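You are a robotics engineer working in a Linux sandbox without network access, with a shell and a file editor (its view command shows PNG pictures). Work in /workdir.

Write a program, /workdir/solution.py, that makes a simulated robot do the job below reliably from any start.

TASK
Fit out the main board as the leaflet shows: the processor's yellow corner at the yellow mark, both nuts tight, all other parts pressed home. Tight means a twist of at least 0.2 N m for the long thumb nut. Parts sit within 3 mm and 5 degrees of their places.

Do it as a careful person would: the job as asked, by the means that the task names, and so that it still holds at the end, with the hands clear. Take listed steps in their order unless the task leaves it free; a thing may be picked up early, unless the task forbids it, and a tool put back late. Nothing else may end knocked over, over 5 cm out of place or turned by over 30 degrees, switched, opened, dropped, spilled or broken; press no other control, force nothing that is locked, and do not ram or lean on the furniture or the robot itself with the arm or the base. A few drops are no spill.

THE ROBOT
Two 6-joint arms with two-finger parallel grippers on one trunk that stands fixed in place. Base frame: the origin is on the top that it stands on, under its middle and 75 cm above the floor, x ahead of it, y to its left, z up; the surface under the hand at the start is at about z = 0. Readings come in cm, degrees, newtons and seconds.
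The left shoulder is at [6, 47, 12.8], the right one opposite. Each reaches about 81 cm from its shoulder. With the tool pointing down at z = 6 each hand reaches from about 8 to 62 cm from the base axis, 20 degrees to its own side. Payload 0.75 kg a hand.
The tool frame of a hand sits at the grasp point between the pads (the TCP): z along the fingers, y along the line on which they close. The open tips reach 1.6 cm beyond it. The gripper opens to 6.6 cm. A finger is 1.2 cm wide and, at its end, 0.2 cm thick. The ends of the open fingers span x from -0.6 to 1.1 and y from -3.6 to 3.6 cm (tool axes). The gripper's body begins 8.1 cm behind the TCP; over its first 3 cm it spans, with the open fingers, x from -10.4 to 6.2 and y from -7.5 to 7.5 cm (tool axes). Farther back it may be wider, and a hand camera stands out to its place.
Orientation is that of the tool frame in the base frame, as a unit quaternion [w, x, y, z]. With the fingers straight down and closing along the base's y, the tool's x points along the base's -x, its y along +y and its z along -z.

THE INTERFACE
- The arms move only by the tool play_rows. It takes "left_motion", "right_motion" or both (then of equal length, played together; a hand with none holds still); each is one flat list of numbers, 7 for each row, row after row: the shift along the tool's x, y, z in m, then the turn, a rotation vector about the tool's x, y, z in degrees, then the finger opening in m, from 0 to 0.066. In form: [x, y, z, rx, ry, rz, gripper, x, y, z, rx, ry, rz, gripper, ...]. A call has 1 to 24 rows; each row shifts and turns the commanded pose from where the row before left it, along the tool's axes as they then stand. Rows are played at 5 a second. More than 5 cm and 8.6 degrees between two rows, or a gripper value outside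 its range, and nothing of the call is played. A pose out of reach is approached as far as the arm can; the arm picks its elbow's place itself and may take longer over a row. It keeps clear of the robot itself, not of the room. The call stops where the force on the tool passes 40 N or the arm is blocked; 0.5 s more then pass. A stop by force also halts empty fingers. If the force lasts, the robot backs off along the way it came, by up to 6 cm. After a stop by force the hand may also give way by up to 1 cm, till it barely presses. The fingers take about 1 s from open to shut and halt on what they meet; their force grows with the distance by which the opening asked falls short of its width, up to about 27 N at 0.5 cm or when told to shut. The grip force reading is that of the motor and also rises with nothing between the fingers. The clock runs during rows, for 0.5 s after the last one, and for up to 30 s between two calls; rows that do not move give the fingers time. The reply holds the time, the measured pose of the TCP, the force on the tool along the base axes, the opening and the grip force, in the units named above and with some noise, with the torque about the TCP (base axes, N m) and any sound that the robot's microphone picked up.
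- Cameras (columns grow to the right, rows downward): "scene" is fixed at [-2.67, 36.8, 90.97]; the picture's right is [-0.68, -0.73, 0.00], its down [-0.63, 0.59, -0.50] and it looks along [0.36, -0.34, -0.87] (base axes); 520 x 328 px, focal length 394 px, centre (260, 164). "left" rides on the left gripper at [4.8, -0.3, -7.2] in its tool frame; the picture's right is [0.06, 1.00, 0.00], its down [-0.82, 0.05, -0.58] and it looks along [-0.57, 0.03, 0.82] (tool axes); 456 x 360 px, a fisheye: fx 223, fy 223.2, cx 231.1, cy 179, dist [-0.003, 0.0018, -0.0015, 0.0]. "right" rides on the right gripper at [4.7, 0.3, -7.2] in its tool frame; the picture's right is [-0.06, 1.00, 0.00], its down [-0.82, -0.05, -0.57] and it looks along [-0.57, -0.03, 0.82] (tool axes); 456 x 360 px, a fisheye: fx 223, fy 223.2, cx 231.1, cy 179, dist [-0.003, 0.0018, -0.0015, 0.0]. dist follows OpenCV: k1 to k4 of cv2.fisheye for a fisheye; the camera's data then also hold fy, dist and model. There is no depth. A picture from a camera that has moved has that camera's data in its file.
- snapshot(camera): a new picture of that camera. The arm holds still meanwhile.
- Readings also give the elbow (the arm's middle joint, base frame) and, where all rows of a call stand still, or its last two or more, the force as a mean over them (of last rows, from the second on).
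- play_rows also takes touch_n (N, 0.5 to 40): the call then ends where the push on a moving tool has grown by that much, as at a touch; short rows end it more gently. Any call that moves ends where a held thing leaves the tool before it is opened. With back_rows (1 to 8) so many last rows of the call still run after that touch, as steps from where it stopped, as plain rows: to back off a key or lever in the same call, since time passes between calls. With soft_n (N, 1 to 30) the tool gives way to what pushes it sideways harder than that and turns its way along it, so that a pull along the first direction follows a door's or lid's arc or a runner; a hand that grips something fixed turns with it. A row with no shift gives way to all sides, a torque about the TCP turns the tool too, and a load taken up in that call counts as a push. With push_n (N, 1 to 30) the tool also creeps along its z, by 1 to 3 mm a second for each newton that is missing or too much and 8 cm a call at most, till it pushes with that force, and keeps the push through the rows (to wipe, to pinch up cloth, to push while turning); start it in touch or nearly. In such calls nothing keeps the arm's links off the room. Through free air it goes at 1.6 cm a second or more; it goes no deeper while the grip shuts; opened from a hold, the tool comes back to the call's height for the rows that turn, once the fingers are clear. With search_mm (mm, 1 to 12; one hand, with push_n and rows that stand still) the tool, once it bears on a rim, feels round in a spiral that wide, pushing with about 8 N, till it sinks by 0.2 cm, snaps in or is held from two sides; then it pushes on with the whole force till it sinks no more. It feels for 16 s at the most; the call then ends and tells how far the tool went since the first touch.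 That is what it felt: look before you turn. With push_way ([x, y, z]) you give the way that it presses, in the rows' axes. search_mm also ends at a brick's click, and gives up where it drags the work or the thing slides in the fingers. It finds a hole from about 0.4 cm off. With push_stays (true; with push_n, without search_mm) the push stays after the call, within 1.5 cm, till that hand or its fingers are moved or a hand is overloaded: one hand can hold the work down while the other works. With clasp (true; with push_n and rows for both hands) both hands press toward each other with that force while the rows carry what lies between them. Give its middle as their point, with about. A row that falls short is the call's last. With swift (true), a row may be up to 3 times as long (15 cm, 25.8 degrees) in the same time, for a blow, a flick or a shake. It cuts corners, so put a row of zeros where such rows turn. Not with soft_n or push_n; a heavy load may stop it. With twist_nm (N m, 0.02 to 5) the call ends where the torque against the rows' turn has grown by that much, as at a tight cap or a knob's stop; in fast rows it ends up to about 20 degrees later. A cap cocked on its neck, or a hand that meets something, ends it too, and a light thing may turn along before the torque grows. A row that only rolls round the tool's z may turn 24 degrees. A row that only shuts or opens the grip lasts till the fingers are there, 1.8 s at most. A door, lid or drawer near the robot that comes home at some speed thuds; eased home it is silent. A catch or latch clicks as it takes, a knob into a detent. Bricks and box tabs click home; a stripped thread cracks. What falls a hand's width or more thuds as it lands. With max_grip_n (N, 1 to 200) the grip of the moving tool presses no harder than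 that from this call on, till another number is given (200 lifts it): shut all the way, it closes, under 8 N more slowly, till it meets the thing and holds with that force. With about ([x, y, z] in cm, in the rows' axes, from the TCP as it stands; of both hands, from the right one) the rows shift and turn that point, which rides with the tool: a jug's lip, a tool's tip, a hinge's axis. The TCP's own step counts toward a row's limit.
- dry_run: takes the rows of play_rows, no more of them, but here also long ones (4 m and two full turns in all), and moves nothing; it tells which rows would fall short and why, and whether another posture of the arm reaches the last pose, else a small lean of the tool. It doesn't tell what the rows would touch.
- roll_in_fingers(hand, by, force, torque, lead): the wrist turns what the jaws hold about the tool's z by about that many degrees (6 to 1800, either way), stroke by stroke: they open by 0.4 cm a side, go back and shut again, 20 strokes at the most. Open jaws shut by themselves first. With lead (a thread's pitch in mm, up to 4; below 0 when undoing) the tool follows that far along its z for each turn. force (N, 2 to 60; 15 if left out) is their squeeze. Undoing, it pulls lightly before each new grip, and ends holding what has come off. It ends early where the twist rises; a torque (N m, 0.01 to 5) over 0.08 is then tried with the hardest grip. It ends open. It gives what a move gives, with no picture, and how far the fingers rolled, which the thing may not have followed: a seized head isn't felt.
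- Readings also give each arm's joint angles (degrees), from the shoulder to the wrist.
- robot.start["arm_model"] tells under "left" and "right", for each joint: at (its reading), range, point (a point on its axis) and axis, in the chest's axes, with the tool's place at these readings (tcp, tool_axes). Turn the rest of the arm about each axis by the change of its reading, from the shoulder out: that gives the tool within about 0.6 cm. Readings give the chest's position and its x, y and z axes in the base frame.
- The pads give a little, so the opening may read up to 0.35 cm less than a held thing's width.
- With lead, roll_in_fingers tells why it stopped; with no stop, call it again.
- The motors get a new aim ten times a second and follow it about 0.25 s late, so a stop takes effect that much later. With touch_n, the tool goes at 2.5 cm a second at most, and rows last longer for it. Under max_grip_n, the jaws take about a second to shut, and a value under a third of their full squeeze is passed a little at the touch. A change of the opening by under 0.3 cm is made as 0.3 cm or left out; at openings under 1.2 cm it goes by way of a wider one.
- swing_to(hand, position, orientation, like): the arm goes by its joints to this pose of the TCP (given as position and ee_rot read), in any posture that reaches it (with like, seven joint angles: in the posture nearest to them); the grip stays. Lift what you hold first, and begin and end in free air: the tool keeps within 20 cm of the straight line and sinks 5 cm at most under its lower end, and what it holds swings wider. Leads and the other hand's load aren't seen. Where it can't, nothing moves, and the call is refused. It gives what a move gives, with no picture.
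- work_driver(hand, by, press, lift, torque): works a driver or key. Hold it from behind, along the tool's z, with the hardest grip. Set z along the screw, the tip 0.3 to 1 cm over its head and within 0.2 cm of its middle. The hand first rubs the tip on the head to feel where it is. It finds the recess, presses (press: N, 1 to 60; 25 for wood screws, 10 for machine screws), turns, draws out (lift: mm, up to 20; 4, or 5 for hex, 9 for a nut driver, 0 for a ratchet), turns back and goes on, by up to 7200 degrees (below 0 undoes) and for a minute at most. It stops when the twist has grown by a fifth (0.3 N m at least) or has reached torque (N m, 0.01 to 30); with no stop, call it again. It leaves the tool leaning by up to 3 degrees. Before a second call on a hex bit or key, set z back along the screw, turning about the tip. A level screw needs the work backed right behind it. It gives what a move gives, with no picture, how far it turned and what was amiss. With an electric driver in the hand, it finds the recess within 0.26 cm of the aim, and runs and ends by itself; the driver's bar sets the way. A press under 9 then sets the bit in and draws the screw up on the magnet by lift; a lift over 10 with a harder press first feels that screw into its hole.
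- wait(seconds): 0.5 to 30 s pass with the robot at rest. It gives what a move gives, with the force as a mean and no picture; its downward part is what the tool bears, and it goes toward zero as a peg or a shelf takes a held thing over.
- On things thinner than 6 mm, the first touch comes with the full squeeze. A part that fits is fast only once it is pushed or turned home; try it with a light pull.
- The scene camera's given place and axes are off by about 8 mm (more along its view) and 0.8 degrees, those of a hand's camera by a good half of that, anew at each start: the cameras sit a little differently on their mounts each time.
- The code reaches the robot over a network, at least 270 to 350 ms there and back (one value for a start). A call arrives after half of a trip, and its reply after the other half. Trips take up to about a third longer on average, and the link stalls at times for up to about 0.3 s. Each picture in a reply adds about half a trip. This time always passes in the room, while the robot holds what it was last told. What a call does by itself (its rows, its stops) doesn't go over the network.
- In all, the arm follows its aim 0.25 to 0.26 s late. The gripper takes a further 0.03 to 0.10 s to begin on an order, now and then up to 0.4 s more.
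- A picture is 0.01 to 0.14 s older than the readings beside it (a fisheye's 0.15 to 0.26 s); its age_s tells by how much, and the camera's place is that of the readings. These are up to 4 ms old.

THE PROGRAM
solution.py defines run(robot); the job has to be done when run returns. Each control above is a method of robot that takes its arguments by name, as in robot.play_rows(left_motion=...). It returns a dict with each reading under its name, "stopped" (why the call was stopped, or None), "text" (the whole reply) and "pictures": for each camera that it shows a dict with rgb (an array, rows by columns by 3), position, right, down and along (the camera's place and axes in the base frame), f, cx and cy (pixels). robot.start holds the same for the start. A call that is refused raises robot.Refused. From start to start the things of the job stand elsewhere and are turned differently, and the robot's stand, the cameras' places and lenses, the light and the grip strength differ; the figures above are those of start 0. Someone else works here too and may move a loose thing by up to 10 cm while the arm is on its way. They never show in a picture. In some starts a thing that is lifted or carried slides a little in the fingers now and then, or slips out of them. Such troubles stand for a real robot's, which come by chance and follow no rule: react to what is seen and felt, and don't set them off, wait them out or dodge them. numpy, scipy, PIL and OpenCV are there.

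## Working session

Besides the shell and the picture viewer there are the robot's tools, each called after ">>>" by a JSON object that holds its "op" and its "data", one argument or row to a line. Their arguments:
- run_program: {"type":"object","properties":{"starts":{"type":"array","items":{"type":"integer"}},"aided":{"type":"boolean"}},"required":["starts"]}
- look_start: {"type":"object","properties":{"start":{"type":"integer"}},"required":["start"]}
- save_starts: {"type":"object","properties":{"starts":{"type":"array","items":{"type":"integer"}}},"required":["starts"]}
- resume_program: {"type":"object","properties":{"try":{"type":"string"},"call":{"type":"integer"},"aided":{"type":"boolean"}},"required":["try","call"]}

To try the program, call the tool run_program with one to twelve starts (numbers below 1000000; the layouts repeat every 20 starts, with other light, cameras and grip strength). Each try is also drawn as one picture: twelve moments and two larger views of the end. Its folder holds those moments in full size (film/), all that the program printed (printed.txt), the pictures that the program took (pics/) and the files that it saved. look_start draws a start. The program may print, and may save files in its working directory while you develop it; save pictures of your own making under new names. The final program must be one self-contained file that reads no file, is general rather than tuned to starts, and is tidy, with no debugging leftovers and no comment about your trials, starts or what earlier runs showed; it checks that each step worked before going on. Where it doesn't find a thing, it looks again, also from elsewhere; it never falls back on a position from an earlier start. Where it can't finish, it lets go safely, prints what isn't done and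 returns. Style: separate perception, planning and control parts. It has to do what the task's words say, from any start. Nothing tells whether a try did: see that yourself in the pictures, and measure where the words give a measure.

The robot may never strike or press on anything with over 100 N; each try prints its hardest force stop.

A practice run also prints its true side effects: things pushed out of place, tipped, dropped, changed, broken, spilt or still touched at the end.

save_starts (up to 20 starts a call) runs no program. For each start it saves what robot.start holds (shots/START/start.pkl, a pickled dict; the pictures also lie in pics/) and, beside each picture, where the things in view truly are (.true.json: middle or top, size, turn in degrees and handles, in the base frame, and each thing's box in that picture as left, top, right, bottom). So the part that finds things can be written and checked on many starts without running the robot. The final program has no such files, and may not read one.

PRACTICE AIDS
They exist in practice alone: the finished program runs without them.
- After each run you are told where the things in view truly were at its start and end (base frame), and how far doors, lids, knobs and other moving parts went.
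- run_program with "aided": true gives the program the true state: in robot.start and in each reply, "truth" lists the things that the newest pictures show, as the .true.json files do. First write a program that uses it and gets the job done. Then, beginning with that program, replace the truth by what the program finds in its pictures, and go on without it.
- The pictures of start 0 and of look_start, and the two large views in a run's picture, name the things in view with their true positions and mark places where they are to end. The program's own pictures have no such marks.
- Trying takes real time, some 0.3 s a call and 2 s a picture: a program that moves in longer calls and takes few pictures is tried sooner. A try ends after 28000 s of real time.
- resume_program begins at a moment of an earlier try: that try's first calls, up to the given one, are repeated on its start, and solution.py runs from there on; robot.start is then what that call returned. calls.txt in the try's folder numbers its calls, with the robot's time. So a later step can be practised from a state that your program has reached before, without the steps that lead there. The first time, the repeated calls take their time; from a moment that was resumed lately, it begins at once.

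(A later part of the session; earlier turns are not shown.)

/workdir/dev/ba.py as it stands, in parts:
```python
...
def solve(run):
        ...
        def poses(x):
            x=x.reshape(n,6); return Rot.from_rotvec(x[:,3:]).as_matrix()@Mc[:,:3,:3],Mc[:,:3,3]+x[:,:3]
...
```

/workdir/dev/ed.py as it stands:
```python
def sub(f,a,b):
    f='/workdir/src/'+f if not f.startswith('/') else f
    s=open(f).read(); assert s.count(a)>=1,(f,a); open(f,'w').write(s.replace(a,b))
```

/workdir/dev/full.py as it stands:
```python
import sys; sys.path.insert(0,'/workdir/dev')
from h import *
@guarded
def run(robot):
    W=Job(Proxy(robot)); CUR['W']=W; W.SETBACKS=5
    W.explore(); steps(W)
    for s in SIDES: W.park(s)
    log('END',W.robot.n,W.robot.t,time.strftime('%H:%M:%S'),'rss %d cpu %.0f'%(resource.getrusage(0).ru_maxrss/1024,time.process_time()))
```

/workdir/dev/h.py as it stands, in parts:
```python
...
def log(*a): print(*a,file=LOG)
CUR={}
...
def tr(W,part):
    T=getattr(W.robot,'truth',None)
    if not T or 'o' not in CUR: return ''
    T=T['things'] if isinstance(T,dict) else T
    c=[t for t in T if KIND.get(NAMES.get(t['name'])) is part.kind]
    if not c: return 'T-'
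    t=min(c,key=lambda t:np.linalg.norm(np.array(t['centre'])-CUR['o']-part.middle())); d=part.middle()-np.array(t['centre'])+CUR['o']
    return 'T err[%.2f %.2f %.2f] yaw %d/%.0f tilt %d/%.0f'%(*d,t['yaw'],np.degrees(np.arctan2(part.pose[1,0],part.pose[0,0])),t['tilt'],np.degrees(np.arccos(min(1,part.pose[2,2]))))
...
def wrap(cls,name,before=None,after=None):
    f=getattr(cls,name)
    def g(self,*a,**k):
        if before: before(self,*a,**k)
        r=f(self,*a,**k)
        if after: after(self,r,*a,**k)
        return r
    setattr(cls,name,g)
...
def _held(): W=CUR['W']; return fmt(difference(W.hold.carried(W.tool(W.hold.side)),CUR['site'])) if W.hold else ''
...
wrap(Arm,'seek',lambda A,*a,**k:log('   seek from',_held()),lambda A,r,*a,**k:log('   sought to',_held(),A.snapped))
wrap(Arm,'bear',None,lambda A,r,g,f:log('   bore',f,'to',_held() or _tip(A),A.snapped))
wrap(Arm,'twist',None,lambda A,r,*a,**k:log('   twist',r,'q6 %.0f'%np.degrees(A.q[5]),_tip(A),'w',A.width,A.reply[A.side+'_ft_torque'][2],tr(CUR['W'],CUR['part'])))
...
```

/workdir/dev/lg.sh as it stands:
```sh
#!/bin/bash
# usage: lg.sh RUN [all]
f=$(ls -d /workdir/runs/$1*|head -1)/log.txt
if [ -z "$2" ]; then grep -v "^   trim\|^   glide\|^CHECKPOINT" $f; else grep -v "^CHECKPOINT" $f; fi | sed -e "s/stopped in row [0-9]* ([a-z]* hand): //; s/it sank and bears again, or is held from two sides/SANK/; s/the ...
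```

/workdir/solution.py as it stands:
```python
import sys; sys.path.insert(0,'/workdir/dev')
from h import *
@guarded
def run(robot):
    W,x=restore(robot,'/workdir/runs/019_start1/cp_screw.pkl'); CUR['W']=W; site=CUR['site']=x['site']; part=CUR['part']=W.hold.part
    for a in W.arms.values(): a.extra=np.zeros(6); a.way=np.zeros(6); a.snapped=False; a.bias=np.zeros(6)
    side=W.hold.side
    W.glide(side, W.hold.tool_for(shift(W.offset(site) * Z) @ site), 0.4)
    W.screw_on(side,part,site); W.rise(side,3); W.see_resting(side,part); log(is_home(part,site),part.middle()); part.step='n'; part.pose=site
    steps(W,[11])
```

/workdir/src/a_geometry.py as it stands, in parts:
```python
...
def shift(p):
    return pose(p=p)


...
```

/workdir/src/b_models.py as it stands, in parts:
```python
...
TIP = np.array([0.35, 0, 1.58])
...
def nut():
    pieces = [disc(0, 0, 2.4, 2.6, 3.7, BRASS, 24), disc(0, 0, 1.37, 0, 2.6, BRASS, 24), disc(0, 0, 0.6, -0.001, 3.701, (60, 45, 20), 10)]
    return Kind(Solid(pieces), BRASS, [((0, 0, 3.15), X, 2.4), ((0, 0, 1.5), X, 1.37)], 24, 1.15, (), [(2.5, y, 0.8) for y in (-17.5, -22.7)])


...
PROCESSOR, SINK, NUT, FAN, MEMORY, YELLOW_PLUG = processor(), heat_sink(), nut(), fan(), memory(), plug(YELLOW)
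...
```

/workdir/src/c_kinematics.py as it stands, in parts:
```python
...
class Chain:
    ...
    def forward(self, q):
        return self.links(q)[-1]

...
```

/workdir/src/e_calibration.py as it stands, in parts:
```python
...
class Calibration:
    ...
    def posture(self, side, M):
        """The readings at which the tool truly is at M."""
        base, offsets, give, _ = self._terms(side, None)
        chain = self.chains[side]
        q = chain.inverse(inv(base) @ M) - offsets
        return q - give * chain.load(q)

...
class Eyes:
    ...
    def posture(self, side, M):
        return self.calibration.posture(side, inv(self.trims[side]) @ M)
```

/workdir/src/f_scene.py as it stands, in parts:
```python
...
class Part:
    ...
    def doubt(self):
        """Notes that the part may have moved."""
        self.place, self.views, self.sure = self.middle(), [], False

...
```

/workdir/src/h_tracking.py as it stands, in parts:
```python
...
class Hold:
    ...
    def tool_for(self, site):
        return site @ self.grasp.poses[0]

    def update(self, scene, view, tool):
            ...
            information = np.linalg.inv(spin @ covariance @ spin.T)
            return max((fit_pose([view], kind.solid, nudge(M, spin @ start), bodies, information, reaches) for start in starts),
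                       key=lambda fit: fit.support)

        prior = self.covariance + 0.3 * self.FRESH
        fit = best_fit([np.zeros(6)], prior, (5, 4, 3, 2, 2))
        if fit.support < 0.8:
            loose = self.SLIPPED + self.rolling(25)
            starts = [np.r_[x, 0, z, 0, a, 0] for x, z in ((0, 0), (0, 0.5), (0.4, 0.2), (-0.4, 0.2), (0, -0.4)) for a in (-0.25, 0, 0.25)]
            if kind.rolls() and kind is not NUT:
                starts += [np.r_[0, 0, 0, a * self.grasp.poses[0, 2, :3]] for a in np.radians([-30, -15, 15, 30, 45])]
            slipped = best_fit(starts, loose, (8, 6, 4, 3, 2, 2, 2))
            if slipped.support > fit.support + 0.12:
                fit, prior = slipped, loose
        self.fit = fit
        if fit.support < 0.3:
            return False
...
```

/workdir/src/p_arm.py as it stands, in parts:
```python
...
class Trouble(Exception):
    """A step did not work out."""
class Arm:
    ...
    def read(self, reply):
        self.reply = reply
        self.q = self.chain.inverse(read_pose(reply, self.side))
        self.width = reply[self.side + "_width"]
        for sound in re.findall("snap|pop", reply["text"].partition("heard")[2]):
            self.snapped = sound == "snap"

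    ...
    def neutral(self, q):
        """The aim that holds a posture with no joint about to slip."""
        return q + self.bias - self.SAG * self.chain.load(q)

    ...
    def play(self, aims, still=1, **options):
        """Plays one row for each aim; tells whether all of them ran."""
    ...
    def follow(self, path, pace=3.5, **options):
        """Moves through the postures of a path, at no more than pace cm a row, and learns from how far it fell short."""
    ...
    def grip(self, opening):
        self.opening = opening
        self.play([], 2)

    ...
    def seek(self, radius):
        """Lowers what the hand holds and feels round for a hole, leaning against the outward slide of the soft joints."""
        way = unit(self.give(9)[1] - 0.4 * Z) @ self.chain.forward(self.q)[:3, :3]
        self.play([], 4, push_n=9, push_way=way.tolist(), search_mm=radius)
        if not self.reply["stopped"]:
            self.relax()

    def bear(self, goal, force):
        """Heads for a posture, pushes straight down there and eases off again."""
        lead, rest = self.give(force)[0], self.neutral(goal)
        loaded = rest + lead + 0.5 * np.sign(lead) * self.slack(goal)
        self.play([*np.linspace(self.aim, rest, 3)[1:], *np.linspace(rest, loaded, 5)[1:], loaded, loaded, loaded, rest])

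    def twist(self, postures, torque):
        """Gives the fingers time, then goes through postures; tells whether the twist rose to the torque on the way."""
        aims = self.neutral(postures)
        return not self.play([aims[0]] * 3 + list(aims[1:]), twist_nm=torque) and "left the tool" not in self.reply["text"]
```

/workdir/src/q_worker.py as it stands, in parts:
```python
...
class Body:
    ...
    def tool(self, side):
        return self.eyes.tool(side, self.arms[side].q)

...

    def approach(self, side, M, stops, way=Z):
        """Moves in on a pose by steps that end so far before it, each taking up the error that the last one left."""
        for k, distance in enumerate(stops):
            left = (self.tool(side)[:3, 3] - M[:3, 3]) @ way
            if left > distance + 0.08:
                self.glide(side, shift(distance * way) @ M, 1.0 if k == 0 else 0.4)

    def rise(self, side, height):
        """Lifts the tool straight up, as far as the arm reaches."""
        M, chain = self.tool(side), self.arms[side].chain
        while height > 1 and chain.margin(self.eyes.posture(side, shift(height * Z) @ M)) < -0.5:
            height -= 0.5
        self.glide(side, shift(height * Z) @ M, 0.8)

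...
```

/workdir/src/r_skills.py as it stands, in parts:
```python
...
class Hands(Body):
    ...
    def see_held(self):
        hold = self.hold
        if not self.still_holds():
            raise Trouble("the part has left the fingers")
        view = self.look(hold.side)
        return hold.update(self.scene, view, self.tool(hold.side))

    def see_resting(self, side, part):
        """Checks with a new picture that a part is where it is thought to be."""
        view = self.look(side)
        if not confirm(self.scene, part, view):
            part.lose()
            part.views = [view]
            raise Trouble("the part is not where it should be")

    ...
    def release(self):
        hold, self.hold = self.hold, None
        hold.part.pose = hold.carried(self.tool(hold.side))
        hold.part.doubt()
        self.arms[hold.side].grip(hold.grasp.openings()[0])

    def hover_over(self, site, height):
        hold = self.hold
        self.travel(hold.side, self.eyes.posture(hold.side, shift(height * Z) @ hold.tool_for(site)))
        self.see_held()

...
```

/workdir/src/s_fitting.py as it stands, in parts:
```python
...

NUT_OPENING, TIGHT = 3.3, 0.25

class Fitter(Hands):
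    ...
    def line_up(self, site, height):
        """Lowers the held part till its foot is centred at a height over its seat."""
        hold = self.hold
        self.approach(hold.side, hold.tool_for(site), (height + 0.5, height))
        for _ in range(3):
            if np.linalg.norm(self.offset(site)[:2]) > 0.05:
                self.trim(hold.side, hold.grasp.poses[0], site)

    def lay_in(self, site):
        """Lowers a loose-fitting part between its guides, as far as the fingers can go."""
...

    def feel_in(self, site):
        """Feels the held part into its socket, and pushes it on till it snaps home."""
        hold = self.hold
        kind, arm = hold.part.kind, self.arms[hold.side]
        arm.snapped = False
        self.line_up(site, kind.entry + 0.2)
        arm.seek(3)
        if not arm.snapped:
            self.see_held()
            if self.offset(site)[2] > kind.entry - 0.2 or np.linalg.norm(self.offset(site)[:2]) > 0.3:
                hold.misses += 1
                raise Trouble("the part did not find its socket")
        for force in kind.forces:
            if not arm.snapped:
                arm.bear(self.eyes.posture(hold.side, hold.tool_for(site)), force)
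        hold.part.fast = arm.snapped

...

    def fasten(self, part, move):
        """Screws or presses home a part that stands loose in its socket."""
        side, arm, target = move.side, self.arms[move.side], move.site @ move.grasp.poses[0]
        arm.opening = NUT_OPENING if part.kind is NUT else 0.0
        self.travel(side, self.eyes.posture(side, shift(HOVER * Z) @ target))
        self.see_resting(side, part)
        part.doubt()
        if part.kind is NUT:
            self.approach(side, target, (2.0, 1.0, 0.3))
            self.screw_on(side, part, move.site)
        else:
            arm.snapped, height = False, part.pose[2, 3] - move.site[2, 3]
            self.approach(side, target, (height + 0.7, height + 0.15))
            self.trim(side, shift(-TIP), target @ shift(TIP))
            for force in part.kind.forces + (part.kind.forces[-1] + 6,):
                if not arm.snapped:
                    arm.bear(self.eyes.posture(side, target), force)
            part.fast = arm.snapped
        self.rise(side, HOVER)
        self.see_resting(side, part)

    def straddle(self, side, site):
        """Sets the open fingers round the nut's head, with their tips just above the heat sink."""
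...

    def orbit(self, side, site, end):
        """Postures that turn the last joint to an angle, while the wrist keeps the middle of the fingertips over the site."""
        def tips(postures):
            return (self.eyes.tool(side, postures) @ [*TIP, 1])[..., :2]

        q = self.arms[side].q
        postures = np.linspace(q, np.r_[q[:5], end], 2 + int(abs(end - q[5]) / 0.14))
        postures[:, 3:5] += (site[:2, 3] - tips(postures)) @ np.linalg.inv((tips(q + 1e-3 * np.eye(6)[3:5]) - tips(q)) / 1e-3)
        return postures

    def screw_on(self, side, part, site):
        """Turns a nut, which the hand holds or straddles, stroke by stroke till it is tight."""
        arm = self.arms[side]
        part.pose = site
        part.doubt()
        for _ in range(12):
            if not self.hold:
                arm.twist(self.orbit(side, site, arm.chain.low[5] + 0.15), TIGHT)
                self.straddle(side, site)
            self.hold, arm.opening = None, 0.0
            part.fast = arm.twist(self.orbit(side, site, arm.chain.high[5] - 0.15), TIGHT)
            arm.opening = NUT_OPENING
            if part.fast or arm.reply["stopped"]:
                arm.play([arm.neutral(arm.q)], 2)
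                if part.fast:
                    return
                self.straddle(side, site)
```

```bash
cd /workdir; ls runs/021_start1/pics | head -20; python - <<'E'
import sys; sys.path.insert(0,'/workdir/dev')
from ed import sub
sub('h_tracking.py','((0, 0), (0, 0.5), (0.4, 0.2), (-0.4, 0.2), (0, -0.4))','((0, 0), (0, 0.5), (0.4, 0.2), (-0.4, 0.2), (0, -0.4), (0, -0.9))')
s=open('/workdir/src/s_fitting.py').read()
a=s.index('    def feel_in('); b=s.index('    def fasten(')
s=s[:a]+'''    def wriggle(self, site):
        """Lowers the held part past its socket's rim, so that it bears lightly there, while the wrist leads its foot round in a spiral."""
        hold = self.hold
        share = np.linspace(0, 1, 73)[1:]
        heights = np.interp(share, (0, 0.3, 1), hold.part.kind.entry + np.array([self.offset(site)[2] - hold.part.kind.entry, -0.4, -0.75]))
        radii = np.interp(share, (0, 0.15, 0.85, 1), (0, 0.03, 0.28, 0))
        places = site[:2, 3] + radii[:, None] * np.c_[np.cos(28 * share), np.sin(28 * share)]
        postures = self.eyes.posture(hold.side, np.array([shift(height * Z) for height in heights]) @ hold.tool_for(site))
        if not self.arms[hold.side].follow(self.steer(hold.side, postures, inv(hold.grasp.poses[0])[:3, 3], places), 0.1):
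            raise Trouble("the hand was stopped")

    def has_entered(self, site):
        self.see_held()
        offset = self.offset(site)
        return offset[2] < self.hold.part.kind.entry - 0.2 and np.linalg.norm(offset[:2]) < 0.3

    def feel_in(self, site):
        """Feels the held part into its socket, and pushes it on till it snaps home."""
        hold = self.hold
        kind, arm = hold.part.kind, self.arms[hold.side]
        arm.snapped = False
        self.line_up(site, kind.entry + 0.3)
        self.wriggle(site)
        if not (arm.snapped or self.has_entered(site)):
            arm.seek(3)
            if not (arm.snapped or self.has_entered(site)):
                hold.misses += 1
                raise Trouble("the part did not find its socket")
        for force in kind.forces:
            if not arm.snapped:
                arm.bear(self.eyes.posture(hold.side, hold.tool_for(site)), force)
        hold.part.fast = arm.snapped

    def put_in(self, site):
        hold = self.hold
        side, part = hold.side, hold.part
        self.hover_over(site, part.kind.entry + 1.5)
        if part.kind is PROCESSOR:
            self.lay_in(site)
        else:
            self.feel_in(site)
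        if part.kind is NUT:
            self.screw_on(side, part, site)
        else:
            self.release()
        self.rise(side, HOVER)
        self.see_resting(side, part)

'''+s[b:]
a=s.index('    def orbit(')
s=s[:a]+'''    def orbit(self, side, site, end):
        """Postures that turn the last joint to an angle, while the middle of the fingertips stays over the site."""
        q = self.arms[side].q
        return self.steer(side, np.linspace(q, np.r_[q[:5], end], 2 + int(abs(end - q[5]) / 0.14)), TIP, site[:2, 3])

    def tighten(self, side, site):
        """Turns the gripped nut on in small steps, since a stop on torque springs back; tells whether it bears the full twist."""
        arm = self.arms[side]
        for _ in range(16):
            if arm.q[5] > arm.chain.high[5] - 0.15 or not arm.play([arm.neutral(self.orbit(side, site, arm.q[5] + 0.1)[-1])], 3):
                break
            if arm.torque() > TIGHT:
                return True
        return False

    def screw_on(self, side, part, site):
        """Turns a nut, which the hand holds or straddles, stroke by stroke till it is tight."""
        arm = self.arms[side]
        part.pose = site
        part.doubt()
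        for _ in range(12):
            if not self.hold:
                self.straddle(side, site)
            arm.twist(self.orbit(side, site, arm.chain.low[5] + 0.15), SEATED)
            if not self.hold:
                self.straddle(side, site)
            self.hold, arm.opening = None, 0.0
            part.fast = arm.twist(self.orbit(side, site, arm.chain.high[5] - 0.15), SEATED) and self.tighten(side, site)
            if arm.width < 1.9 or part.fast:
                break
            arm.opening = NUT_OPENING
            arm.play([arm.neutral(arm.q)], 2)
        arm.grip(NUT_OPENING)
'''
s=s.replace('NUT_OPENING, TIGHT = 3.3, 0.25','NUT_OPENING, SEATED, TIGHT = 3.3, 0.2, 0.32')
open('/workdir/src/s_fitting.py','w').write(s)
sub('q_worker.py','''    def approach(self,''','''    def steer(self, side, postures, point, places):
        """The postures with the wrist turned so that a point of the tool is over the given places."""
        def ground(q):
            return (self.eyes.tool(side, q) @ [*point, 1])[..., :2]

        slopes = (ground(postures[0] + 1e-3 * np.eye(6)[3:5]) - ground(postures[0])) / 1e-3
        return postures + (places - ground(postures)) @ np.linalg.solve(slopes, np.eye(6)[3:5])

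    def approach(self,''')
sub('p_arm.py','''and "left the tool" not in self.reply["text"]''','''and "torque grew" in self.reply["text"]

    def torque(self):
        """The twist that the hand puts on what it holds, about the tool's z."""
        return self.chain.forward(self.q)[:3, 2] @ self.reply[self.side + "_ft_torque"] * -1''')
sub('b_models.py','24, 1.15, (),','24, 1.0, (),')
sub('/workdir/dev/h.py',"wrap(Arm,'bear'","wrap(Fitter,'wriggle',lambda W,s:log('   wriggle from',_held()),lambda W,r,s:log('   wriggled to',_held(),W.arms[W.hold.side].snapped))\nwrap(Arm,'torque',None,lambda A,r:log('   torque %.2f q6 %.0f w %.2f'%(r,np.degrees(A.q[5]),A.width),tr(CUR['W'],CUR['part'])))\nwrap(Arm,'bear'")
E
grep CHECKP runs/021_start1/log.txt
```

```text
188_left.json
188_left.png
192_right.json
192_right.png
198_right.json
198_right.png
200_right.json
200_right.png
207_right.json
207_right.png
209_right.json
209_right.png
215_right.json
215_right.png
217_right.json
217_right.png
224_right.json
224_right.png
CHECKPOINT 11 call 151
```

```bash
cd /workdir; sed -i 's/return self.chain.forward(self.q)\[:3, 2\] @ self.reply\[self.side + "_ft_torque"\] \* -1/return -self.chain.forward(self.q)[:3, 2] @ self.reply[self.side + "_ft_torque"]/' src/p_arm.py; cp dev/full.py solution.py
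```

```text
(no output)
```

>>> {"op": "run_program", "data": {
  "starts": [1,2,4,6,7,9],
  "aided": true
}}

```text
start 1: the program ran to its end; ended at 565 s after 262 calls; force stops 0; side effects: none; picture: runs/022_start1/film.png
truly, at the start (base frame, cm): processor middle [33.6, -16.5, 1.9], turned -90.0 degrees; heat sink middle [49.2, -29.5, 2.3], turned 105.0 degrees; processor fan middle [37.5, -28.5, 1.6], turned -90.0 degrees; long thumb nut middle [41.1, -12.3, 1.8], turned 82.0 degrees; blue memory module middle [28.0, -22.0, 2.6], turned -90.0 degrees; long thumb nut middle [38.0, -17.3, 1.8], turned -148.0 degrees; blue memory module middle [23.4, -22.0, 2.6], turned -90.0 degrees; green network card middle [37.5, 34.5, 1.6], turned -168.0 degrees; red sound card middle [37.7, 24.8, 2.0], turned 88.0 degrees; chipset cooler middle [49.9, 25.9, 1.9], turned -124.0 degrees; black beeper middle [41.3, 18.5, 1.5], turned -23.0 degrees; orange firmware module middle [31.0, 30.4, 1.5], turned 153.0 degrees; purple security module middle [50.8, 31.8, 1.5], turned -177.0 degrees; teal flash module middle [55.0, 22.2, 0.7], turned 94.0 degrees; yellow loopback plug middle [21.2, 32.0, 1.4], turned 0.0 degrees; yellow loopback plug middle [21.5, 24.8, 1.4], turned -117.0 degrees
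truly, at the end (base frame, cm): processor middle [39.7, -1.5, 3.7], turned -90.0 degrees; heat sink middle [49.2, -29.5, 2.3], turned 105.0 degrees; processor fan middle [37.5, -28.5, 1.6], turned -90.0 degrees; long thumb nut middle [41.1, -12.3, 1.8], turned 82.0 degrees; blue memory module middle [28.0, -22.0, 2.6], turned -90.0 degrees; long thumb nut middle [38.0, -17.3, 1.8], turned -148.0 degrees; blue memory module middle [23.4, -22.0, 2.6], turned -90.0 degrees; green network card middle [37.5, 34.5, 1.6], turned -168.0 degrees; red sound card middle [37.7, 24.8, 2.0], turned 88.0 degrees; chipset cooler middle [49.9, 25.9, 1.9], turned -124.0 degrees; black beeper middle [41.3, 18.5, 1.5], turned -23.0 degrees; purple security module middle [50.8, 31.8, 1.5], turned -177.0 degrees; teal flash module middle [55.0, 22.2, 0.7], turned 94.0 degrees; yellow loopback plug middle [21.5, 24.8, 1.4], turned -117.0 degrees; white antistatic t-shirt middle [34.8, -47.1, 4.3], its own corners (two of the hem, then the upper outer ends) [[22.3, -47.7, 0.9], [36.8, -45.4, 0.2], [25.1, -57.6, 0.3], [26.6, -40.8, 0.1]], the middle of its top edge [47.5, -49.9, 1.3], 13% lying open; folded white t-shirt middle [37.7, 58.4, 2.9], turned -89.0 degrees

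start 2: the program ran to its end; ended at 311 s after 131 calls; force stops 0; side effects: none; picture: runs/022_start2/film.png
truly, at the start (base frame, cm): processor middle [33.6, -16.5, 1.9], turned -90.0 degrees; heat sink middle [52.9, -22.2, 2.1], turned -95.0 degrees; processor fan middle [33.8, -26.3, 1.6], turned 56.0 degrees; long thumb nut middle [43.3, -13.4, 1.8], turned -148.0 degrees; blue memory module middle [28.0, -22.0, 2.6], turned -90.0 degrees; long thumb nut middle [40.0, -19.7, 2.7], turned -90.0 degrees; blue memory module middle [23.4, -22.0, 2.6], turned -90.0 degrees; green network card middle [52.5, 30.1, 1.4], turned 0.0 degrees; red sound card middle [38.2, 26.8, 1.5], turned -38.0 degrees; chipset cooler middle [44.4, 24.0, 1.9], turned -105.0 degrees; black beeper middle [55.9, 22.1, 0.7], turned -145.0 degrees; orange firmware module middle [36.6, 34.2, 1.5], turned 134.0 degrees; purple security module middle [30.9, 31.2, 1.5], turned -78.0 degrees; teal flash module middle [54.2, 4.2, 0.7], turned -15.0 degrees; yellow loopback plug middle [16.5, 14.4, 0.6], turned -166.0 degrees; yellow loopback plug middle [16.9, 20.6, 0.6], turned 3.0 degrees
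truly, at the end (base frame, cm): processor middle [39.7, -1.5, 3.7], turned -90.0 degrees; heat sink middle [52.9, -22.2, 2.1], turned -95.0 degrees; processor fan middle [33.8, -26.3, 1.6], turned 57.0 degrees; long thumb nut middle [43.3, -13.4, 1.8], turned -148.0 degrees; blue memory module middle [28.0, -22.0, 2.6], turned -90.0 degrees; long thumb nut middle [40.0, -19.7, 2.7], turned -90.0 degrees; blue memory module middle [23.4, -22.0, 2.6], turned -90.0 degrees; green network card middle [52.5, 30.1, 1.4], turned 0.0 degrees; red sound card middle [38.2, 26.8, 1.5], turned -38.0 degrees; chipset cooler middle [44.4, 24.0, 1.9], turned -105.0 degrees; black beeper middle [31.5, 7.7, 4.1], turned 92.0 degrees; orange firmware module middle [36.6, 34.2, 1.5], turned 134.0 degrees; purple security module middle [30.9, 31.2, 1.5], turned -78.0 degrees; yellow loopback plug middle [16.5, 14.4, 0.6], turned -166.0 degrees; yellow loopback plug middle [16.9, 20.6, 0.6], turned 3.0 degrees; white loopback plug middle [18.1, 1.0, 0.6], turned 141.0 degrees

start 4: the program ran to its end; ended at 254 s after 132 calls; force stops 0; side effects: mb processor is still touched; picture: runs/022_start4/film.png
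truly, at the start (base frame, cm): processor middle [33.6, -21.5, 1.9], turned -90.0 degrees; heat sink middle [48.0, -33.5, 2.3], turned 73.0 degrees; processor fan middle [37.2, -30.7, 1.6], turned -113.0 degrees; long thumb nut middle [42.2, -18.9, 1.8], turned 65.0 degrees; blue memory module middle [28.0, -27.0, 2.6], turned -90.0 degrees; long thumb nut middle [40.0, -24.7, 2.7], turned -90.0 degrees; blue memory module middle [23.4, -27.0, 2.6], turned -90.0 degrees; green network card middle [52.1, 26.6, 1.5], turned -4.0 degrees; red sound card middle [39.2, 22.0, 1.5], turned 104.0 degrees; chipset cooler middle [43.5, 14.0, 1.9], turned -172.0 degrees; black beeper middle [54.5, 14.2, 0.7], turned -84.0 degrees; orange firmware module middle [44.7, 29.2, 1.5], turned 132.0 degrees; purple security module middle [32.0, 21.8, 1.5], turned -13.0 degrees; teal flash module middle [28.8, 17.3, 1.5], turned 18.0 degrees; yellow loopback plug middle [29.6, 29.1, 1.4], turned -112.0 degrees; yellow loopback plug middle [23.3, 17.1, 1.4], turned -135.0 degrees
truly, at the end (base frame, cm): processor middle [30.1, 33.3, 22.6], turned -124.0 degrees; heat sink middle [48.0, -33.5, 2.3], turned 73.0 degrees; processor fan middle [37.2, -30.7, 1.6], turned -113.0 degrees; long thumb nut middle [42.2, -18.9, 1.8], turned 65.0 degrees; blue memory module middle [28.0, -27.0, 2.6], turned -90.0 degrees; long thumb nut middle [40.0, -24.7, 2.7], turned -90.0 degrees; blue memory module middle [23.4, -27.0, 2.6], turned -90.0 degrees; green network card middle [52.1, 26.6, 1.5], turned -4.0 degrees; red sound card middle [39.2, 22.0, 1.5], turned 104.0 degrees; chipset cooler middle [43.5, 14.0, 1.9], turned -172.0 degrees; black beeper middle [54.5, 14.2, 0.7], turned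 -84.0 degrees; orange firmware module middle [44.7, 29.2, 1.5], turned 132.0 degrees; purple security module middle [32.0, 21.8, 1.5], turned -13.0 degrees; teal flash module middle [28.8, 17.3, 1.5], turned 18.0 degrees; yellow loopback plug middle [29.6, 29.1, 1.4], turned -112.0 degrees; yellow loopback plug middle [23.3, 17.1, 1.4], turned -135.0 degrees

start 6: the program ran to its end; ended at 419 s after 162 calls; force stops 0; side effects: none; picture: runs/022_start6/film.png
truly, at the start (base frame, cm): processor middle [33.6, -16.5, 1.9], turned -90.0 degrees; heat sink middle [49.8, -26.8, 2.3], turned 113.0 degrees; processor fan middle [38.6, -31.8, 1.6], turned 155.0 degrees; long thumb nut middle [41.6, -14.1, 1.8], turned -126.0 degrees; blue memory module middle [28.0, -22.0, 2.6], turned -90.0 degrees; long thumb nut middle [40.0, -19.7, 2.7], turned -90.0 degrees; blue memory module middle [23.4, -22.0, 2.6], turned -90.0 degrees; green network card middle [44.5, 36.0, 3.7], turned -90.0 degrees; red sound card middle [45.0, 28.7, 1.5], turned -20.0 degrees; chipset cooler middle [54.1, 25.7, 1.2], turned -73.0 degrees; black beeper middle [29.1, 20.2, 1.5], turned -111.0 degrees; orange firmware module middle [38.0, 27.6, 1.5], turned 146.0 degrees; purple security module middle [53.4, 35.5, 0.9], turned -31.0 degrees; teal flash module middle [37.2, 20.0, 1.5], turned 99.0 degrees; yellow loopback plug middle [26.4, 38.6, 1.4], turned 18.0 degrees; yellow loopback plug middle [15.6, 8.5, 0.6], turned 75.0 degrees
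truly, at the end (base frame, cm): processor middle [39.7, -1.5, 3.7], turned -90.0 degrees; heat sink middle [49.8, -26.8, 2.3], turned 113.0 degrees; processor fan middle [38.6, -31.8, 1.6], turned 155.0 degrees; long thumb nut middle [41.6, -14.1, 1.8], turned -126.0 degrees; blue memory module middle [28.0, -22.0, 2.6], turned -90.0 degrees; long thumb nut middle [40.0, -19.7, 2.7], turned -90.0 degrees; blue memory module middle [23.4, -22.0, 2.6], turned -90.0 degrees; green network card middle [44.5, 36.0, 3.7], turned -90.0 degrees; red sound card middle [45.0, 28.7, 1.5], turned -20.0 degrees; chipset cooler middle [54.1, 25.7, 1.2], turned -73.0 degrees; black beeper middle [31.5, 7.7, 4.2], turned -91.0 degrees; purple security module middle [53.6, 35.5, 0.8], turned -32.0 degrees; teal flash module middle [37.2, 20.0, 1.5], turned 99.0 degrees; yellow loopback plug middle [26.4, 38.5, 1.4], turned 18.0 degrees; yellow loopback plug middle [15.6, 8.5, 0.6], turned 75.0 degrees; white loopback plug middle [18.1, 31.0, 0.9], turned -13.0 degrees

start 7: the program ran to its end; ended at 427 s after 163 calls; force stops 0; side effects: mb beeper is still touched; picture: runs/022_start7/film.png
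truly, at the start (base frame, cm): processor middle [33.6, -16.5, 1.9], turned -90.0 degrees; heat sink middle [47.9, -30.2, 2.3], turned 177.0 degrees; processor fan middle [37.5, -28.5, 1.6], turned -90.0 degrees; long thumb nut middle [40.0, -14.5, 2.7], turned -90.0 degrees; blue memory module middle [28.0, -22.0, 2.6], turned -90.0 degrees; long thumb nut middle [40.7, -18.3, 1.8], turned -60.0 degrees; blue memory module middle [23.4, -22.0, 2.6], turned -90.0 degrees; green network card middle [53.1, 28.7, 1.3], turned 2.0 degrees; red sound card middle [37.4, 31.1, 1.5], turned 26.0 degrees; chipset cooler middle [53.6, 2.3, 1.2], turned 61.0 degrees; black beeper middle [49.3, 21.8, 1.5], turned -11.0 degrees; orange firmware module middle [47.4, 28.6, 1.5], turned 95.0 degrees; purple security module middle [32.4, 31.4, 1.5], turned -173.0 degrees; teal flash module middle [53.4, 15.2, 1.1], turned 11.0 degrees; yellow loopback plug middle [12.6, 20.4, 0.6], turned 169.0 degrees; yellow loopback plug middle [20.5, 25.1, 1.4], turned 34.0 degrees
truly, at the end (base frame, cm): processor middle [39.7, -1.5, 3.7], turned -90.0 degrees; heat sink middle [47.9, -30.2, 2.3], turned 177.0 degrees; processor fan middle [37.5, -28.5, 1.6], turned -90.0 degrees; long thumb nut middle [40.0, -14.5, 2.7], turned -90.0 degrees; blue memory module middle [28.0, -22.0, 2.6], turned -90.0 degrees; long thumb nut middle [40.7, -18.3, 1.8], turned -60.0 degrees; blue memory module middle [23.4, -22.0, 2.6], turned -90.0 degrees; green network card middle [53.1, 28.7, 1.3], turned 2.0 degrees; red sound card middle [37.4, 31.1, 1.5], turned 25.0 degrees; chipset cooler middle [53.6, 2.3, 1.2], turned 61.0 degrees; black beeper middle [30.0, 33.4, 22.6], turned 44.0 degrees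; orange firmware module middle [47.4, 28.6, 1.5], turned 95.0 degrees; purple security module middle [32.4, 31.4, 1.5], turned -173.0 degrees; teal flash module middle [53.5, 15.1, 1.0], turned 0.0 degrees; yellow loopback plug middle [12.6, 20.4, 0.6], turned 169.0 degrees; yellow loopback plug middle [20.5, 25.1, 1.4], turned 34.0 degrees

start 9: the program ran to its end; ended at 575 s after 281 calls; force stops 0; side effects: none; picture: runs/022_start9/film.png
truly, at the start (base frame, cm): processor middle [33.6, -16.5, 1.9], turned -90.0 degrees; heat sink middle [47.8, -22.0, 2.3], turned -90.0 degrees; processor fan middle [33.0, -27.6, 1.6], turned -19.0 degrees; long thumb nut middle [40.0, -14.5, 2.7], turned -90.0 degrees; blue memory module middle [28.0, -22.0, 2.6], turned -90.0 degrees; long thumb nut middle [40.0, -19.7, 2.7], turned -90.0 degrees; blue memory module middle [23.4, -22.0, 2.6], turned -90.0 degrees; green network card middle [51.3, 35.7, 1.5], turned 149.0 degrees; red sound card middle [44.5, 30.5, 3.7], turned -90.0 degrees; chipset cooler middle [43.8, 20.0, 2.0], turned 37.0 degrees; black beeper middle [50.9, 12.9, 1.5], turned -112.0 degrees; orange firmware module middle [35.8, 33.3, 1.5], turned -176.0 degrees; purple security module middle [42.9, 26.5, 1.5], turned -68.0 degrees; teal flash module middle [52.6, 24.8, 1.3], turned 12.0 degrees; yellow loopback plug middle [20.5, 24.5, 1.4], turned -38.0 degrees; yellow loopback plug middle [23.3, 10.5, 1.4], turned 86.0 degrees
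truly, at the end (base frame, cm): processor middle [39.7, -1.5, 3.7], turned -90.0 degrees; heat sink middle [47.8, -22.0, 2.3], turned -90.0 degrees; processor fan middle [33.0, -27.6, 1.6], turned -19.0 degrees; long thumb nut middle [40.0, -14.5, 2.7], turned -90.0 degrees; blue memory module middle [28.0, -22.0, 2.6], turned -90.0 degrees; long thumb nut middle [40.0, -19.7, 2.7], turned -90.0 degrees; blue memory module middle [23.4, -22.0, 2.6], turned -90.0 degrees; green network card middle [51.2, 35.7, 1.5], turned 149.0 degrees; red sound card middle [44.5, 30.5, 3.7], turned -90.0 degrees; chipset cooler middle [43.8, 20.0, 2.0], turned 37.0 degrees; orange firmware module middle [35.8, 33.3, 1.5], turned -176.0 degrees; purple security module middle [42.9, 26.5, 1.5], turned -68.0 degrees; teal flash module middle [52.6, 24.8, 1.3], turned 12.0 degrees; yellow loopback plug middle [20.5, 24.5, 1.4], turned -38.0 degrees; yellow loopback plug middle [23.3, 10.5, 1.4], turned 87.0 degrees; white loopback plug middle [18.5, 34.5, 0.9], turned 93.0 degrees
```

```bash
cd /workdir; for s in 1 2 4 6 7 9; do echo == $s; grep "^!!\|^STEP\|^END\|FAILED\|Error" runs/022_start$s/log.txt | cut -c1-150; done; W=150 dev/lg.sh 022_start1 | head -70
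```

```text
== 1
STEP 0 processor call 42 t 82.3 14:14:27 rss 202 cpu 22 rows 53 snap 38
!! 77 processor: the part has left the fingers
!! 129 processor: the part is not to be found
!! 180 processor: the part is not to be found
!! 223 processor: the part is not to be found
!! 261 processor: the part is not to be found
FAILED processor
END 262 564.4 14:23:22 rss 232 cpu 63
== 2
STEP 0 processor call 42 t 78.0 14:14:14 rss 201 cpu 22 rows 55 snap 37
STEP 1 beeper call 88 t 197.2 14:16:16 rss 215 cpu 26 rows 156 snap 53
STEP 2 chipset cooler call 130 t 294.9 14:18:27 rss 420 cpu 40 rows 260 snap 66
!! 130 chipset cooler: there is no way to its seat
!! 130 chipset cooler: there is no way to its seat
!! 130 chipset cooler: there is no way to its seat
!! 130 chipset cooler: there is no way to its seat
!! 130 chipset cooler: there is no way to its seat
FAILED chipset cooler
END 131 310.4 14:18:49 rss 420 cpu 51
== 4
STEP 0 processor call 42 t 72.5 14:14:07 rss 200 cpu 21 rows 53 snap 36
!! 74 processor: the fingers did not meet the part as they should
!! 88 processor: the fingers did not meet the part as they should
!! 102 processor: the fingers did not meet the part as they should
!! 116 processor: the fingers did not meet the part as they should
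!! 130 processor: the fingers did not meet the part as they should
FAILED processor
END 132 253.9 14:17:38 rss 213 cpu 31
== 6
STEP 0 processor call 42 t 77.8 14:14:19 rss 201 cpu 23 rows 55 snap 39
STEP 1 beeper call 61 t 124.5 14:15:01 rss 215 cpu 24 rows 89 snap 45
!! 84 beeper: the part did not find its socket
!! 97 beeper: the part did not find its socket
!! 126 beeper: the part did not find its socket
!! 137 beeper: the part is not where it should be
!! 161 beeper: the part is not where it should be
FAILED beeper
END 162 419.0 14:23:21 rss 417 cpu 59
== 7
STEP 0 processor call 42 t 81.6 14:14:26 rss 200 cpu 20 rows 51 snap 37
STEP 1 beeper call 60 t 130.7 14:15:09 rss 210 cpu 21 rows 86 snap 44
!! 99 beeper: the part did not find its socket
!! 113 beeper: the part did not find its socket
!! 128 beeper: the part did not find its socket
!! 138 beeper: the part is not where it should be
!! 162 beeper: the part did not find its socket
FAILED beeper
END 163 426.8 14:23:01 rss 415 cpu 55
== 9
STEP 0 processor call 42 t 77.7 14:14:10 rss 201 cpu 19 rows 55 snap 36
!! 77 processor: the part has left the fingers
!! 129 processor: the part is not to be found
!! 179 processor: the part is not to be found
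!! 230 processor: the part is not to be found
!! 280 processor: the part is not to be found
FAILED processor
END 281 575.3 14:23:27 rss 233 cpu 56
STEP 0 processor call 42 t 82.3 14:14:27 rss 202 cpu 22 rows 53 snap 38
  at [ -3.87 -19.53   1.87] up [-0.01 -0.03  1.  ] True
 > 42 pick r w3.8 t2 c1.8
  confirm True True  [0.00 0.01 0.01 | 0.5 0.0 -0.2] T err[0.04 -0.02 -0.03] yaw -90/0 tilt 0/2
  held  0.59 n 239  [0.01 0.04 -0.04 | 0.3 0.3 0.0] w 3.68 T err[0.04 -0.09 -0.03] yaw -90/-0 tilt 0/1
 > 50 hand  l w3.8 t45 c9.8
  held  0.48 n 233  [0.01 0.04 0.03 | 0.3 0.6 -0.2] w 3.68 T err[0.04 -0.00 0.07] yaw 1/90 tilt 45/44
  held  0.79 n 136  [-0.09 0.02 -0.07 | -0.3 -1.2 -0.0] w 3.68 T err[-0.01 0.07 -0.03] yaw 0/90 tilt 46/45
 > 62 hand  r w3.8 t45 c5.3
  held  0.76 n 138  [0.06 0.02 -0.02 | -0.3 0.3 -0.1] w 3.68 T err[-0.02 -0.00 -0.16] yaw -1/89 tilt 46/45
  held  0.58 n 218  [-0.13 0.15 0.01 | 0.4 1.6 -0.2] w 3.40 T err[-0.00 0.01 0.10] yaw 0/89 tilt 42/44
 > 75 seat r w3.8 t2 c0.9
!! 77 processor: the part has left the fingers
 > locate 78 [ 2.381 -4.45   3.   ]
!! 129 processor: the part is not to be found
 > locate 129 [ 2.381 -4.45   3.   ]
!! 180 processor: the part is not to be found
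 > locate 180 [ 2.381 -4.45   3.   ]
!! 223 processor: the part is not to be found
 > locate 223 [-0.197 45.744  0.268]
!! 261 processor: the part is not to be found
FAILED processor
END 262 564.4 14:23:22 rss 232 cpu 63
```

```bash
cd /workdir; W=150 dev/lg.sh 022_start2 | sed -n '/STEP 1/,$p' | head -30;  W=150 dev/lg.sh 022_start6 | sed -n '/STEP 1/,$p' | head -64
```

```text
STEP 1 beeper call 88 t 197.2 14:16:16 rss 215 cpu 26 rows 156 snap 53
  at [18.43 19.15  0.7 ] up [ 0.94  0.34 -0.  ] True
 > 88 pick l w1.4 t5 c4.9
  confirm True True  [0.00 -0.02 -0.01 | 0.9 0.6 0.4] T err[0.03 0.04 -0.01] yaw -145/126 tilt 90/90
  held  0.72 n 52  [-0.05 0.07 -0.01 | 16.3 -0.0 -1.3] w 1.25 T err[0.05 -0.00 -0.08] yaw 119/127 tilt 90/90
 > 97 stage l w1.4 t1 c4.6 @-15,19 up[-0.0, 1.0, 0.0]
  held  0.69 n 55  [-0.05 0.01 0.00 | -0.4 0.1 -0.2] w 1.25 T err[0.02 0.03 0.01] yaw 109/-180 tilt 90/90
  confirm True True  [0.20 -0.08 -0.18 | 0.3 14.4 -0.4] T err[-0.01 -0.01 -0.16] yaw 0/180 tilt 90/90
  at [-14.81  19.89   1.34] up [0.25 0.97 0.01] True
 > 105 pick l w1.4 t45 c2.5
  confirm True True  [-0.00 0.07 0.14 | -0.2 -1.3 0.2] T err[-0.01 0.06 -0.02] yaw 0/-0 tilt 90/90
  held  0.79 n 74  [0.05 -0.00 0.02 | -3.0 0.8 -3.3] w 1.27 T err[-0.02 -0.01 -0.15] yaw 0/1 tilt 90/90
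 > 114 seat l w1.4 t46lo c1.3
  held  0.49 n 69  [-0.03 0.01 -0.01 | -0.1 -0.5 0.1] w 1.27 T err[-0.01 -0.08 -0.05] yaw 92/90 tilt 1/1
   wriggle from [0.04 -0.03 0.85 | 0.0 0.0 0.1]
   wriggled to [-0.01 -0.09 0.38 | -0.6 0.4 0.2] False
  held  0.71 n 48  [0.03 -0.01 0.01 | 0.1 -1.1 -0.0] w 1.27 T err[0.01 -0.02 -0.02] yaw 92/90 tilt 2/2
   bore 10 to [-0.03 -0.10 0.36 | -0.5 0.4 0.3] False
   [127] {left_motion: 11}   heard: snap
   bore 16 to [-0.06 -0.07 0.02 | -0.1 0.2 0.1] True
  confirm True True  [0.01 -0.05 -0.07 | -0.0 0.0 -0.5] T err[-0.03 -0.07 -0.05] yaw 92/90 tilt 0/0
  at [-6.03  4.63  4.05] up [-0.  0.  1.] True
STEP 2 chipset cooler call 130 t 294.9 14:18:27 rss 420 cpu 40 rows 260 snap 66
  at [-21.    17.29   0.14] up [ 0.02  0.99 -0.14] True
 > 130 NO MOVE
!! 130 chipset cooler: there is no way to its seat
  at [-21.    17.29   0.14] up [ 0.02  0.99 -0.14] True
 > 130 NO MOVE
!! 130 chipset cooler: there is no way to its seat
  at [-21.    17.29   0.14] up [ 0.02  0.99 -0.14] True
STEP 1 beeper call 61 t 124.5 14:15:01 rss 215 cpu 24 rows 89 snap 45
  at [-8.4  17.26  1.47] up [-0.76  0.65 -0.01] True
 > 61 pick l w1.4 t31 c3.0
  confirm True True  [0.01 -0.01 0.00 | 1.7 -0.7 -0.1] T err[0.01 0.05 -0.03] yaw -111/-111 tilt 90/91
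  held  0.66 n 51  [-0.01 0.01 -0.01 | -6.2 0.4 -3.3] w 1.27 T err[0.02 -0.02 -0.08] yaw -110/-111 tilt 90/90
 > 70 seat l w1.4 t60lo c2.3
  held  0.66 n 50  [-0.01 0.01 0.00 | -2.0 -0.0 -0.7] w 1.27 T err[-0.02 -0.08 -0.03] yaw 46/92 tilt 0/1
   wriggle from [-0.04 -0.00 1.08 | -0.0 0.5 -0.2]
   wriggled to [-0.03 -0.13 0.66 | -1.1 0.7 0.2] False
  held  0.76 n 39 located False [-0.03 -0.00 -0.02 | -1.0 -3.0 -0.1] w 1.27 T err[0.04 -0.12 0.03] yaw 45/91 tilt 2/4
   seek from [-0.03 -0.21 0.73 | -3.1 3.0 1.1]
   [82] {push_n: 9, search_mm: 3}   went: [-0.01, -0.03, -0.06]
   sought to [-0.05 -0.26 0.73 | -2.8 3.7 1.4] False
  held  0.68 n 45 located False [0.03 0.00 -0.15 | 0.2 0.3 -0.1] w 1.27 T err[0.15 -0.08 0.07] yaw 45/91 tilt 1/4
!! 84 beeper: the part did not find its socket
  held  0.70 n 47  [-0.05 -0.01 0.03 | -0.2 0.9 -0.3] w 1.27 T err[0.03 -0.07 0.04] yaw 45/91 tilt 1/3
 > 86 seat l w1.4 t59lo c3.5
  held  0.69 n 48  [0.01 0.00 0.03 | -0.1 0.5 0.1] w 1.27 T err[-0.00 0.00 0.01] yaw 43/90 tilt 2/0
   wriggle from [0.02 0.02 1.17 | 0.1 0.1 -0.2]
   wriggled to [0.00 -0.16 0.67 | -1.1 0.5 0.3] False
  held  0.72 n 38 located False [-0.01 -0.01 -0.02 | 0.3 0.4 -0.1] w 1.27 T err[0.06 -0.10 -0.01] yaw 43/90 tilt 2/1
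   seek from [0.04 -0.15 0.69 | -0.7 0.3 0.0]
   [95] {push_n: 9, search_mm: 3}   went: [0.0, -0.03, -0.03]
   sought to [0.01 -0.19 0.67 | -0.4 1.1 0.6] False
  held  0.70 n 37 located False [-0.03 -0.00 -0.03 | 0.1 0.5 -0.1] w 1.27 T err[0.06 -0.12 0.01] yaw 43/91 tilt 2/1
!! 97 beeper: the part did not find its socket
  held  0.72 n 44  [-0.00 0.01 0.01 | -0.0 0.1 0.0] w 1.27 T err[0.03 0.01 0.02] yaw 43/91 tilt 2/1
 > 99 stage l w1.4 t60lo c3.7 @-15,20 up[0.0, 0.0, 1.0]
  held  0.66 n 47  [-0.02 -0.01 0.00 | 0.1 0.0 -0.1] w 1.27 T err[-0.12 0.07 0.04] yaw -92/-45 tilt 2/0
  confirm True True  [0.12 0.06 -0.08 | 0.7 0.1 0.8] T err[-0.01 0.10 -0.08] yaw -92/-44 tilt 0/0
  at [-14.81  19.9    1.82] up [-0.01  0.    1.  ] True
 > 108 pick l w1.4 t0 c0.5
  confirm True True  [-0.02 -0.11 0.03 | 0.0 0.0 -0.2] T err[-0.03 -0.00 -0.05] yaw -92/135 tilt 0/0
  held  0.56 n 41  [0.06 -0.02 0.02 | 0.0 1.0 2.0] w 1.27 T err[-0.02 0.05 -0.08] yaw -92/134 tilt 1/1
 > 116 seat l w1.4 t1 c0.1
  held  0.34 n 49  [-0.30 -0.06 -0.18 | -0.2 15.2 46.1] w 1.27 T err[0.28 0.04 0.15] yaw -136/45 tilt 1/14
   wriggle from [-0.00 -0.02 0.96 | 0.1 0.1 -0.3]
   wriggled to [-0.02 -0.15 0.60 | -0.3 -0.5 -0.4] False
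  held  0.49 n 54  [-0.37 -0.00 -0.02 | -6.0 25.0 -25.6] w 1.27 T err[0.08 0.47 0.03] yaw -90/116 tilt 17/28
   seek from [-0.13 -0.35 0.65 | -27.6 5.3 22.9]
   [124] {push_n: 9, search_mm: 3}   went: [-0.1, -0.29, -0.14]
   sought to [-0.15 -0.64 0.50 | -28.4 3.5 24.8] False
  held  0.57 n 45  [-0.21 -0.00 -0.08 | 3.1 0.5 3.5] w 1.27 T err[0.07 0.44 0.00] yaw -89/113 tilt 28/29
!! 126 beeper: the part did not find its socket
  held  0.57 n 59  [0.03 -0.00 -0.08 | -0.6 -1.0 -0.6] w 1.27 T err[0.01 0.45 0.07] yaw -89/113 tilt 28/28
 > 128 stage l w1.4 t40lo c2.6 @-8,23 up[0.0, 0.0, 1.0]
  held False sup 0.29 n 53   w 1.27 T err[-0.30 -0.34 0.24] yaw 67/-90 tilt 53/0
  confirm False False  [0.00 0.00 0.00 | 0.0 0.0 0.0] T err[-0.39 -0.82 0.43] yaw -32/-90 tilt 90/0
!! 137 beeper: the part is not where it should be
 > locate 137 [-7.486 22.985  1.931]
  at [-7.08 23.8   1.48] up [ 0.02 -1.    0.  ] True
 > 141 pick l w1.4 t45lo c3.7
  confirm True True  [0.01 -0.00 -0.01 | -1.0 -2.2 0.2] T err[0.02 0.00 -0.03] yaw -32/148 tilt 90/90
  held  0.84 n 35  [-0.03 -0.00 -0.01 | 0.8 0.1 -0.7] w 1.27 T err[0.01 0.01 -0.03] yaw -30/148 tilt 90/90
 > 149 seat l w1.4 t45 c1.3
  held  0.40 n 36  [-0.02 0.00 -0.01 | 0.0 0.1 -0.1] w 1.27 T err[-0.01 0.10 0.06] yaw -94/0 tilt 1/0
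   wriggle from [-0.00 -0.01 0.99 | 0.1 -0.1 -0.1]
   wriggled to [0.03 -0.43 0.60 | -0.8 -0.3 -0.3] False
  held  0.30 n 37  [0.04 0.00 0.02 | 0.0 -0.3 -0.0] w 1.27 T err[0.08 -0.21 0.00] yaw -95/-0 tilt 12/1
   seek from [0.06 -0.46 0.60 | -0.5 -0.3 -0.2]
   [158] {push_n: 9, search_mm: 3} SANK; SYNC  went: [-0.02, 0.3, -0.84] / heard: snap
   sought to [0.01 -0.20 -0.22 | -1.0 -0.4 0.1] True
  confirm False False  [0.00 0.00 0.00 | 0.0 0.0 0.0] T err[0.02 -0.14 -0.32] yaw -91/0 tilt 0/1
!! 161 beeper: the part is not where it should be
```

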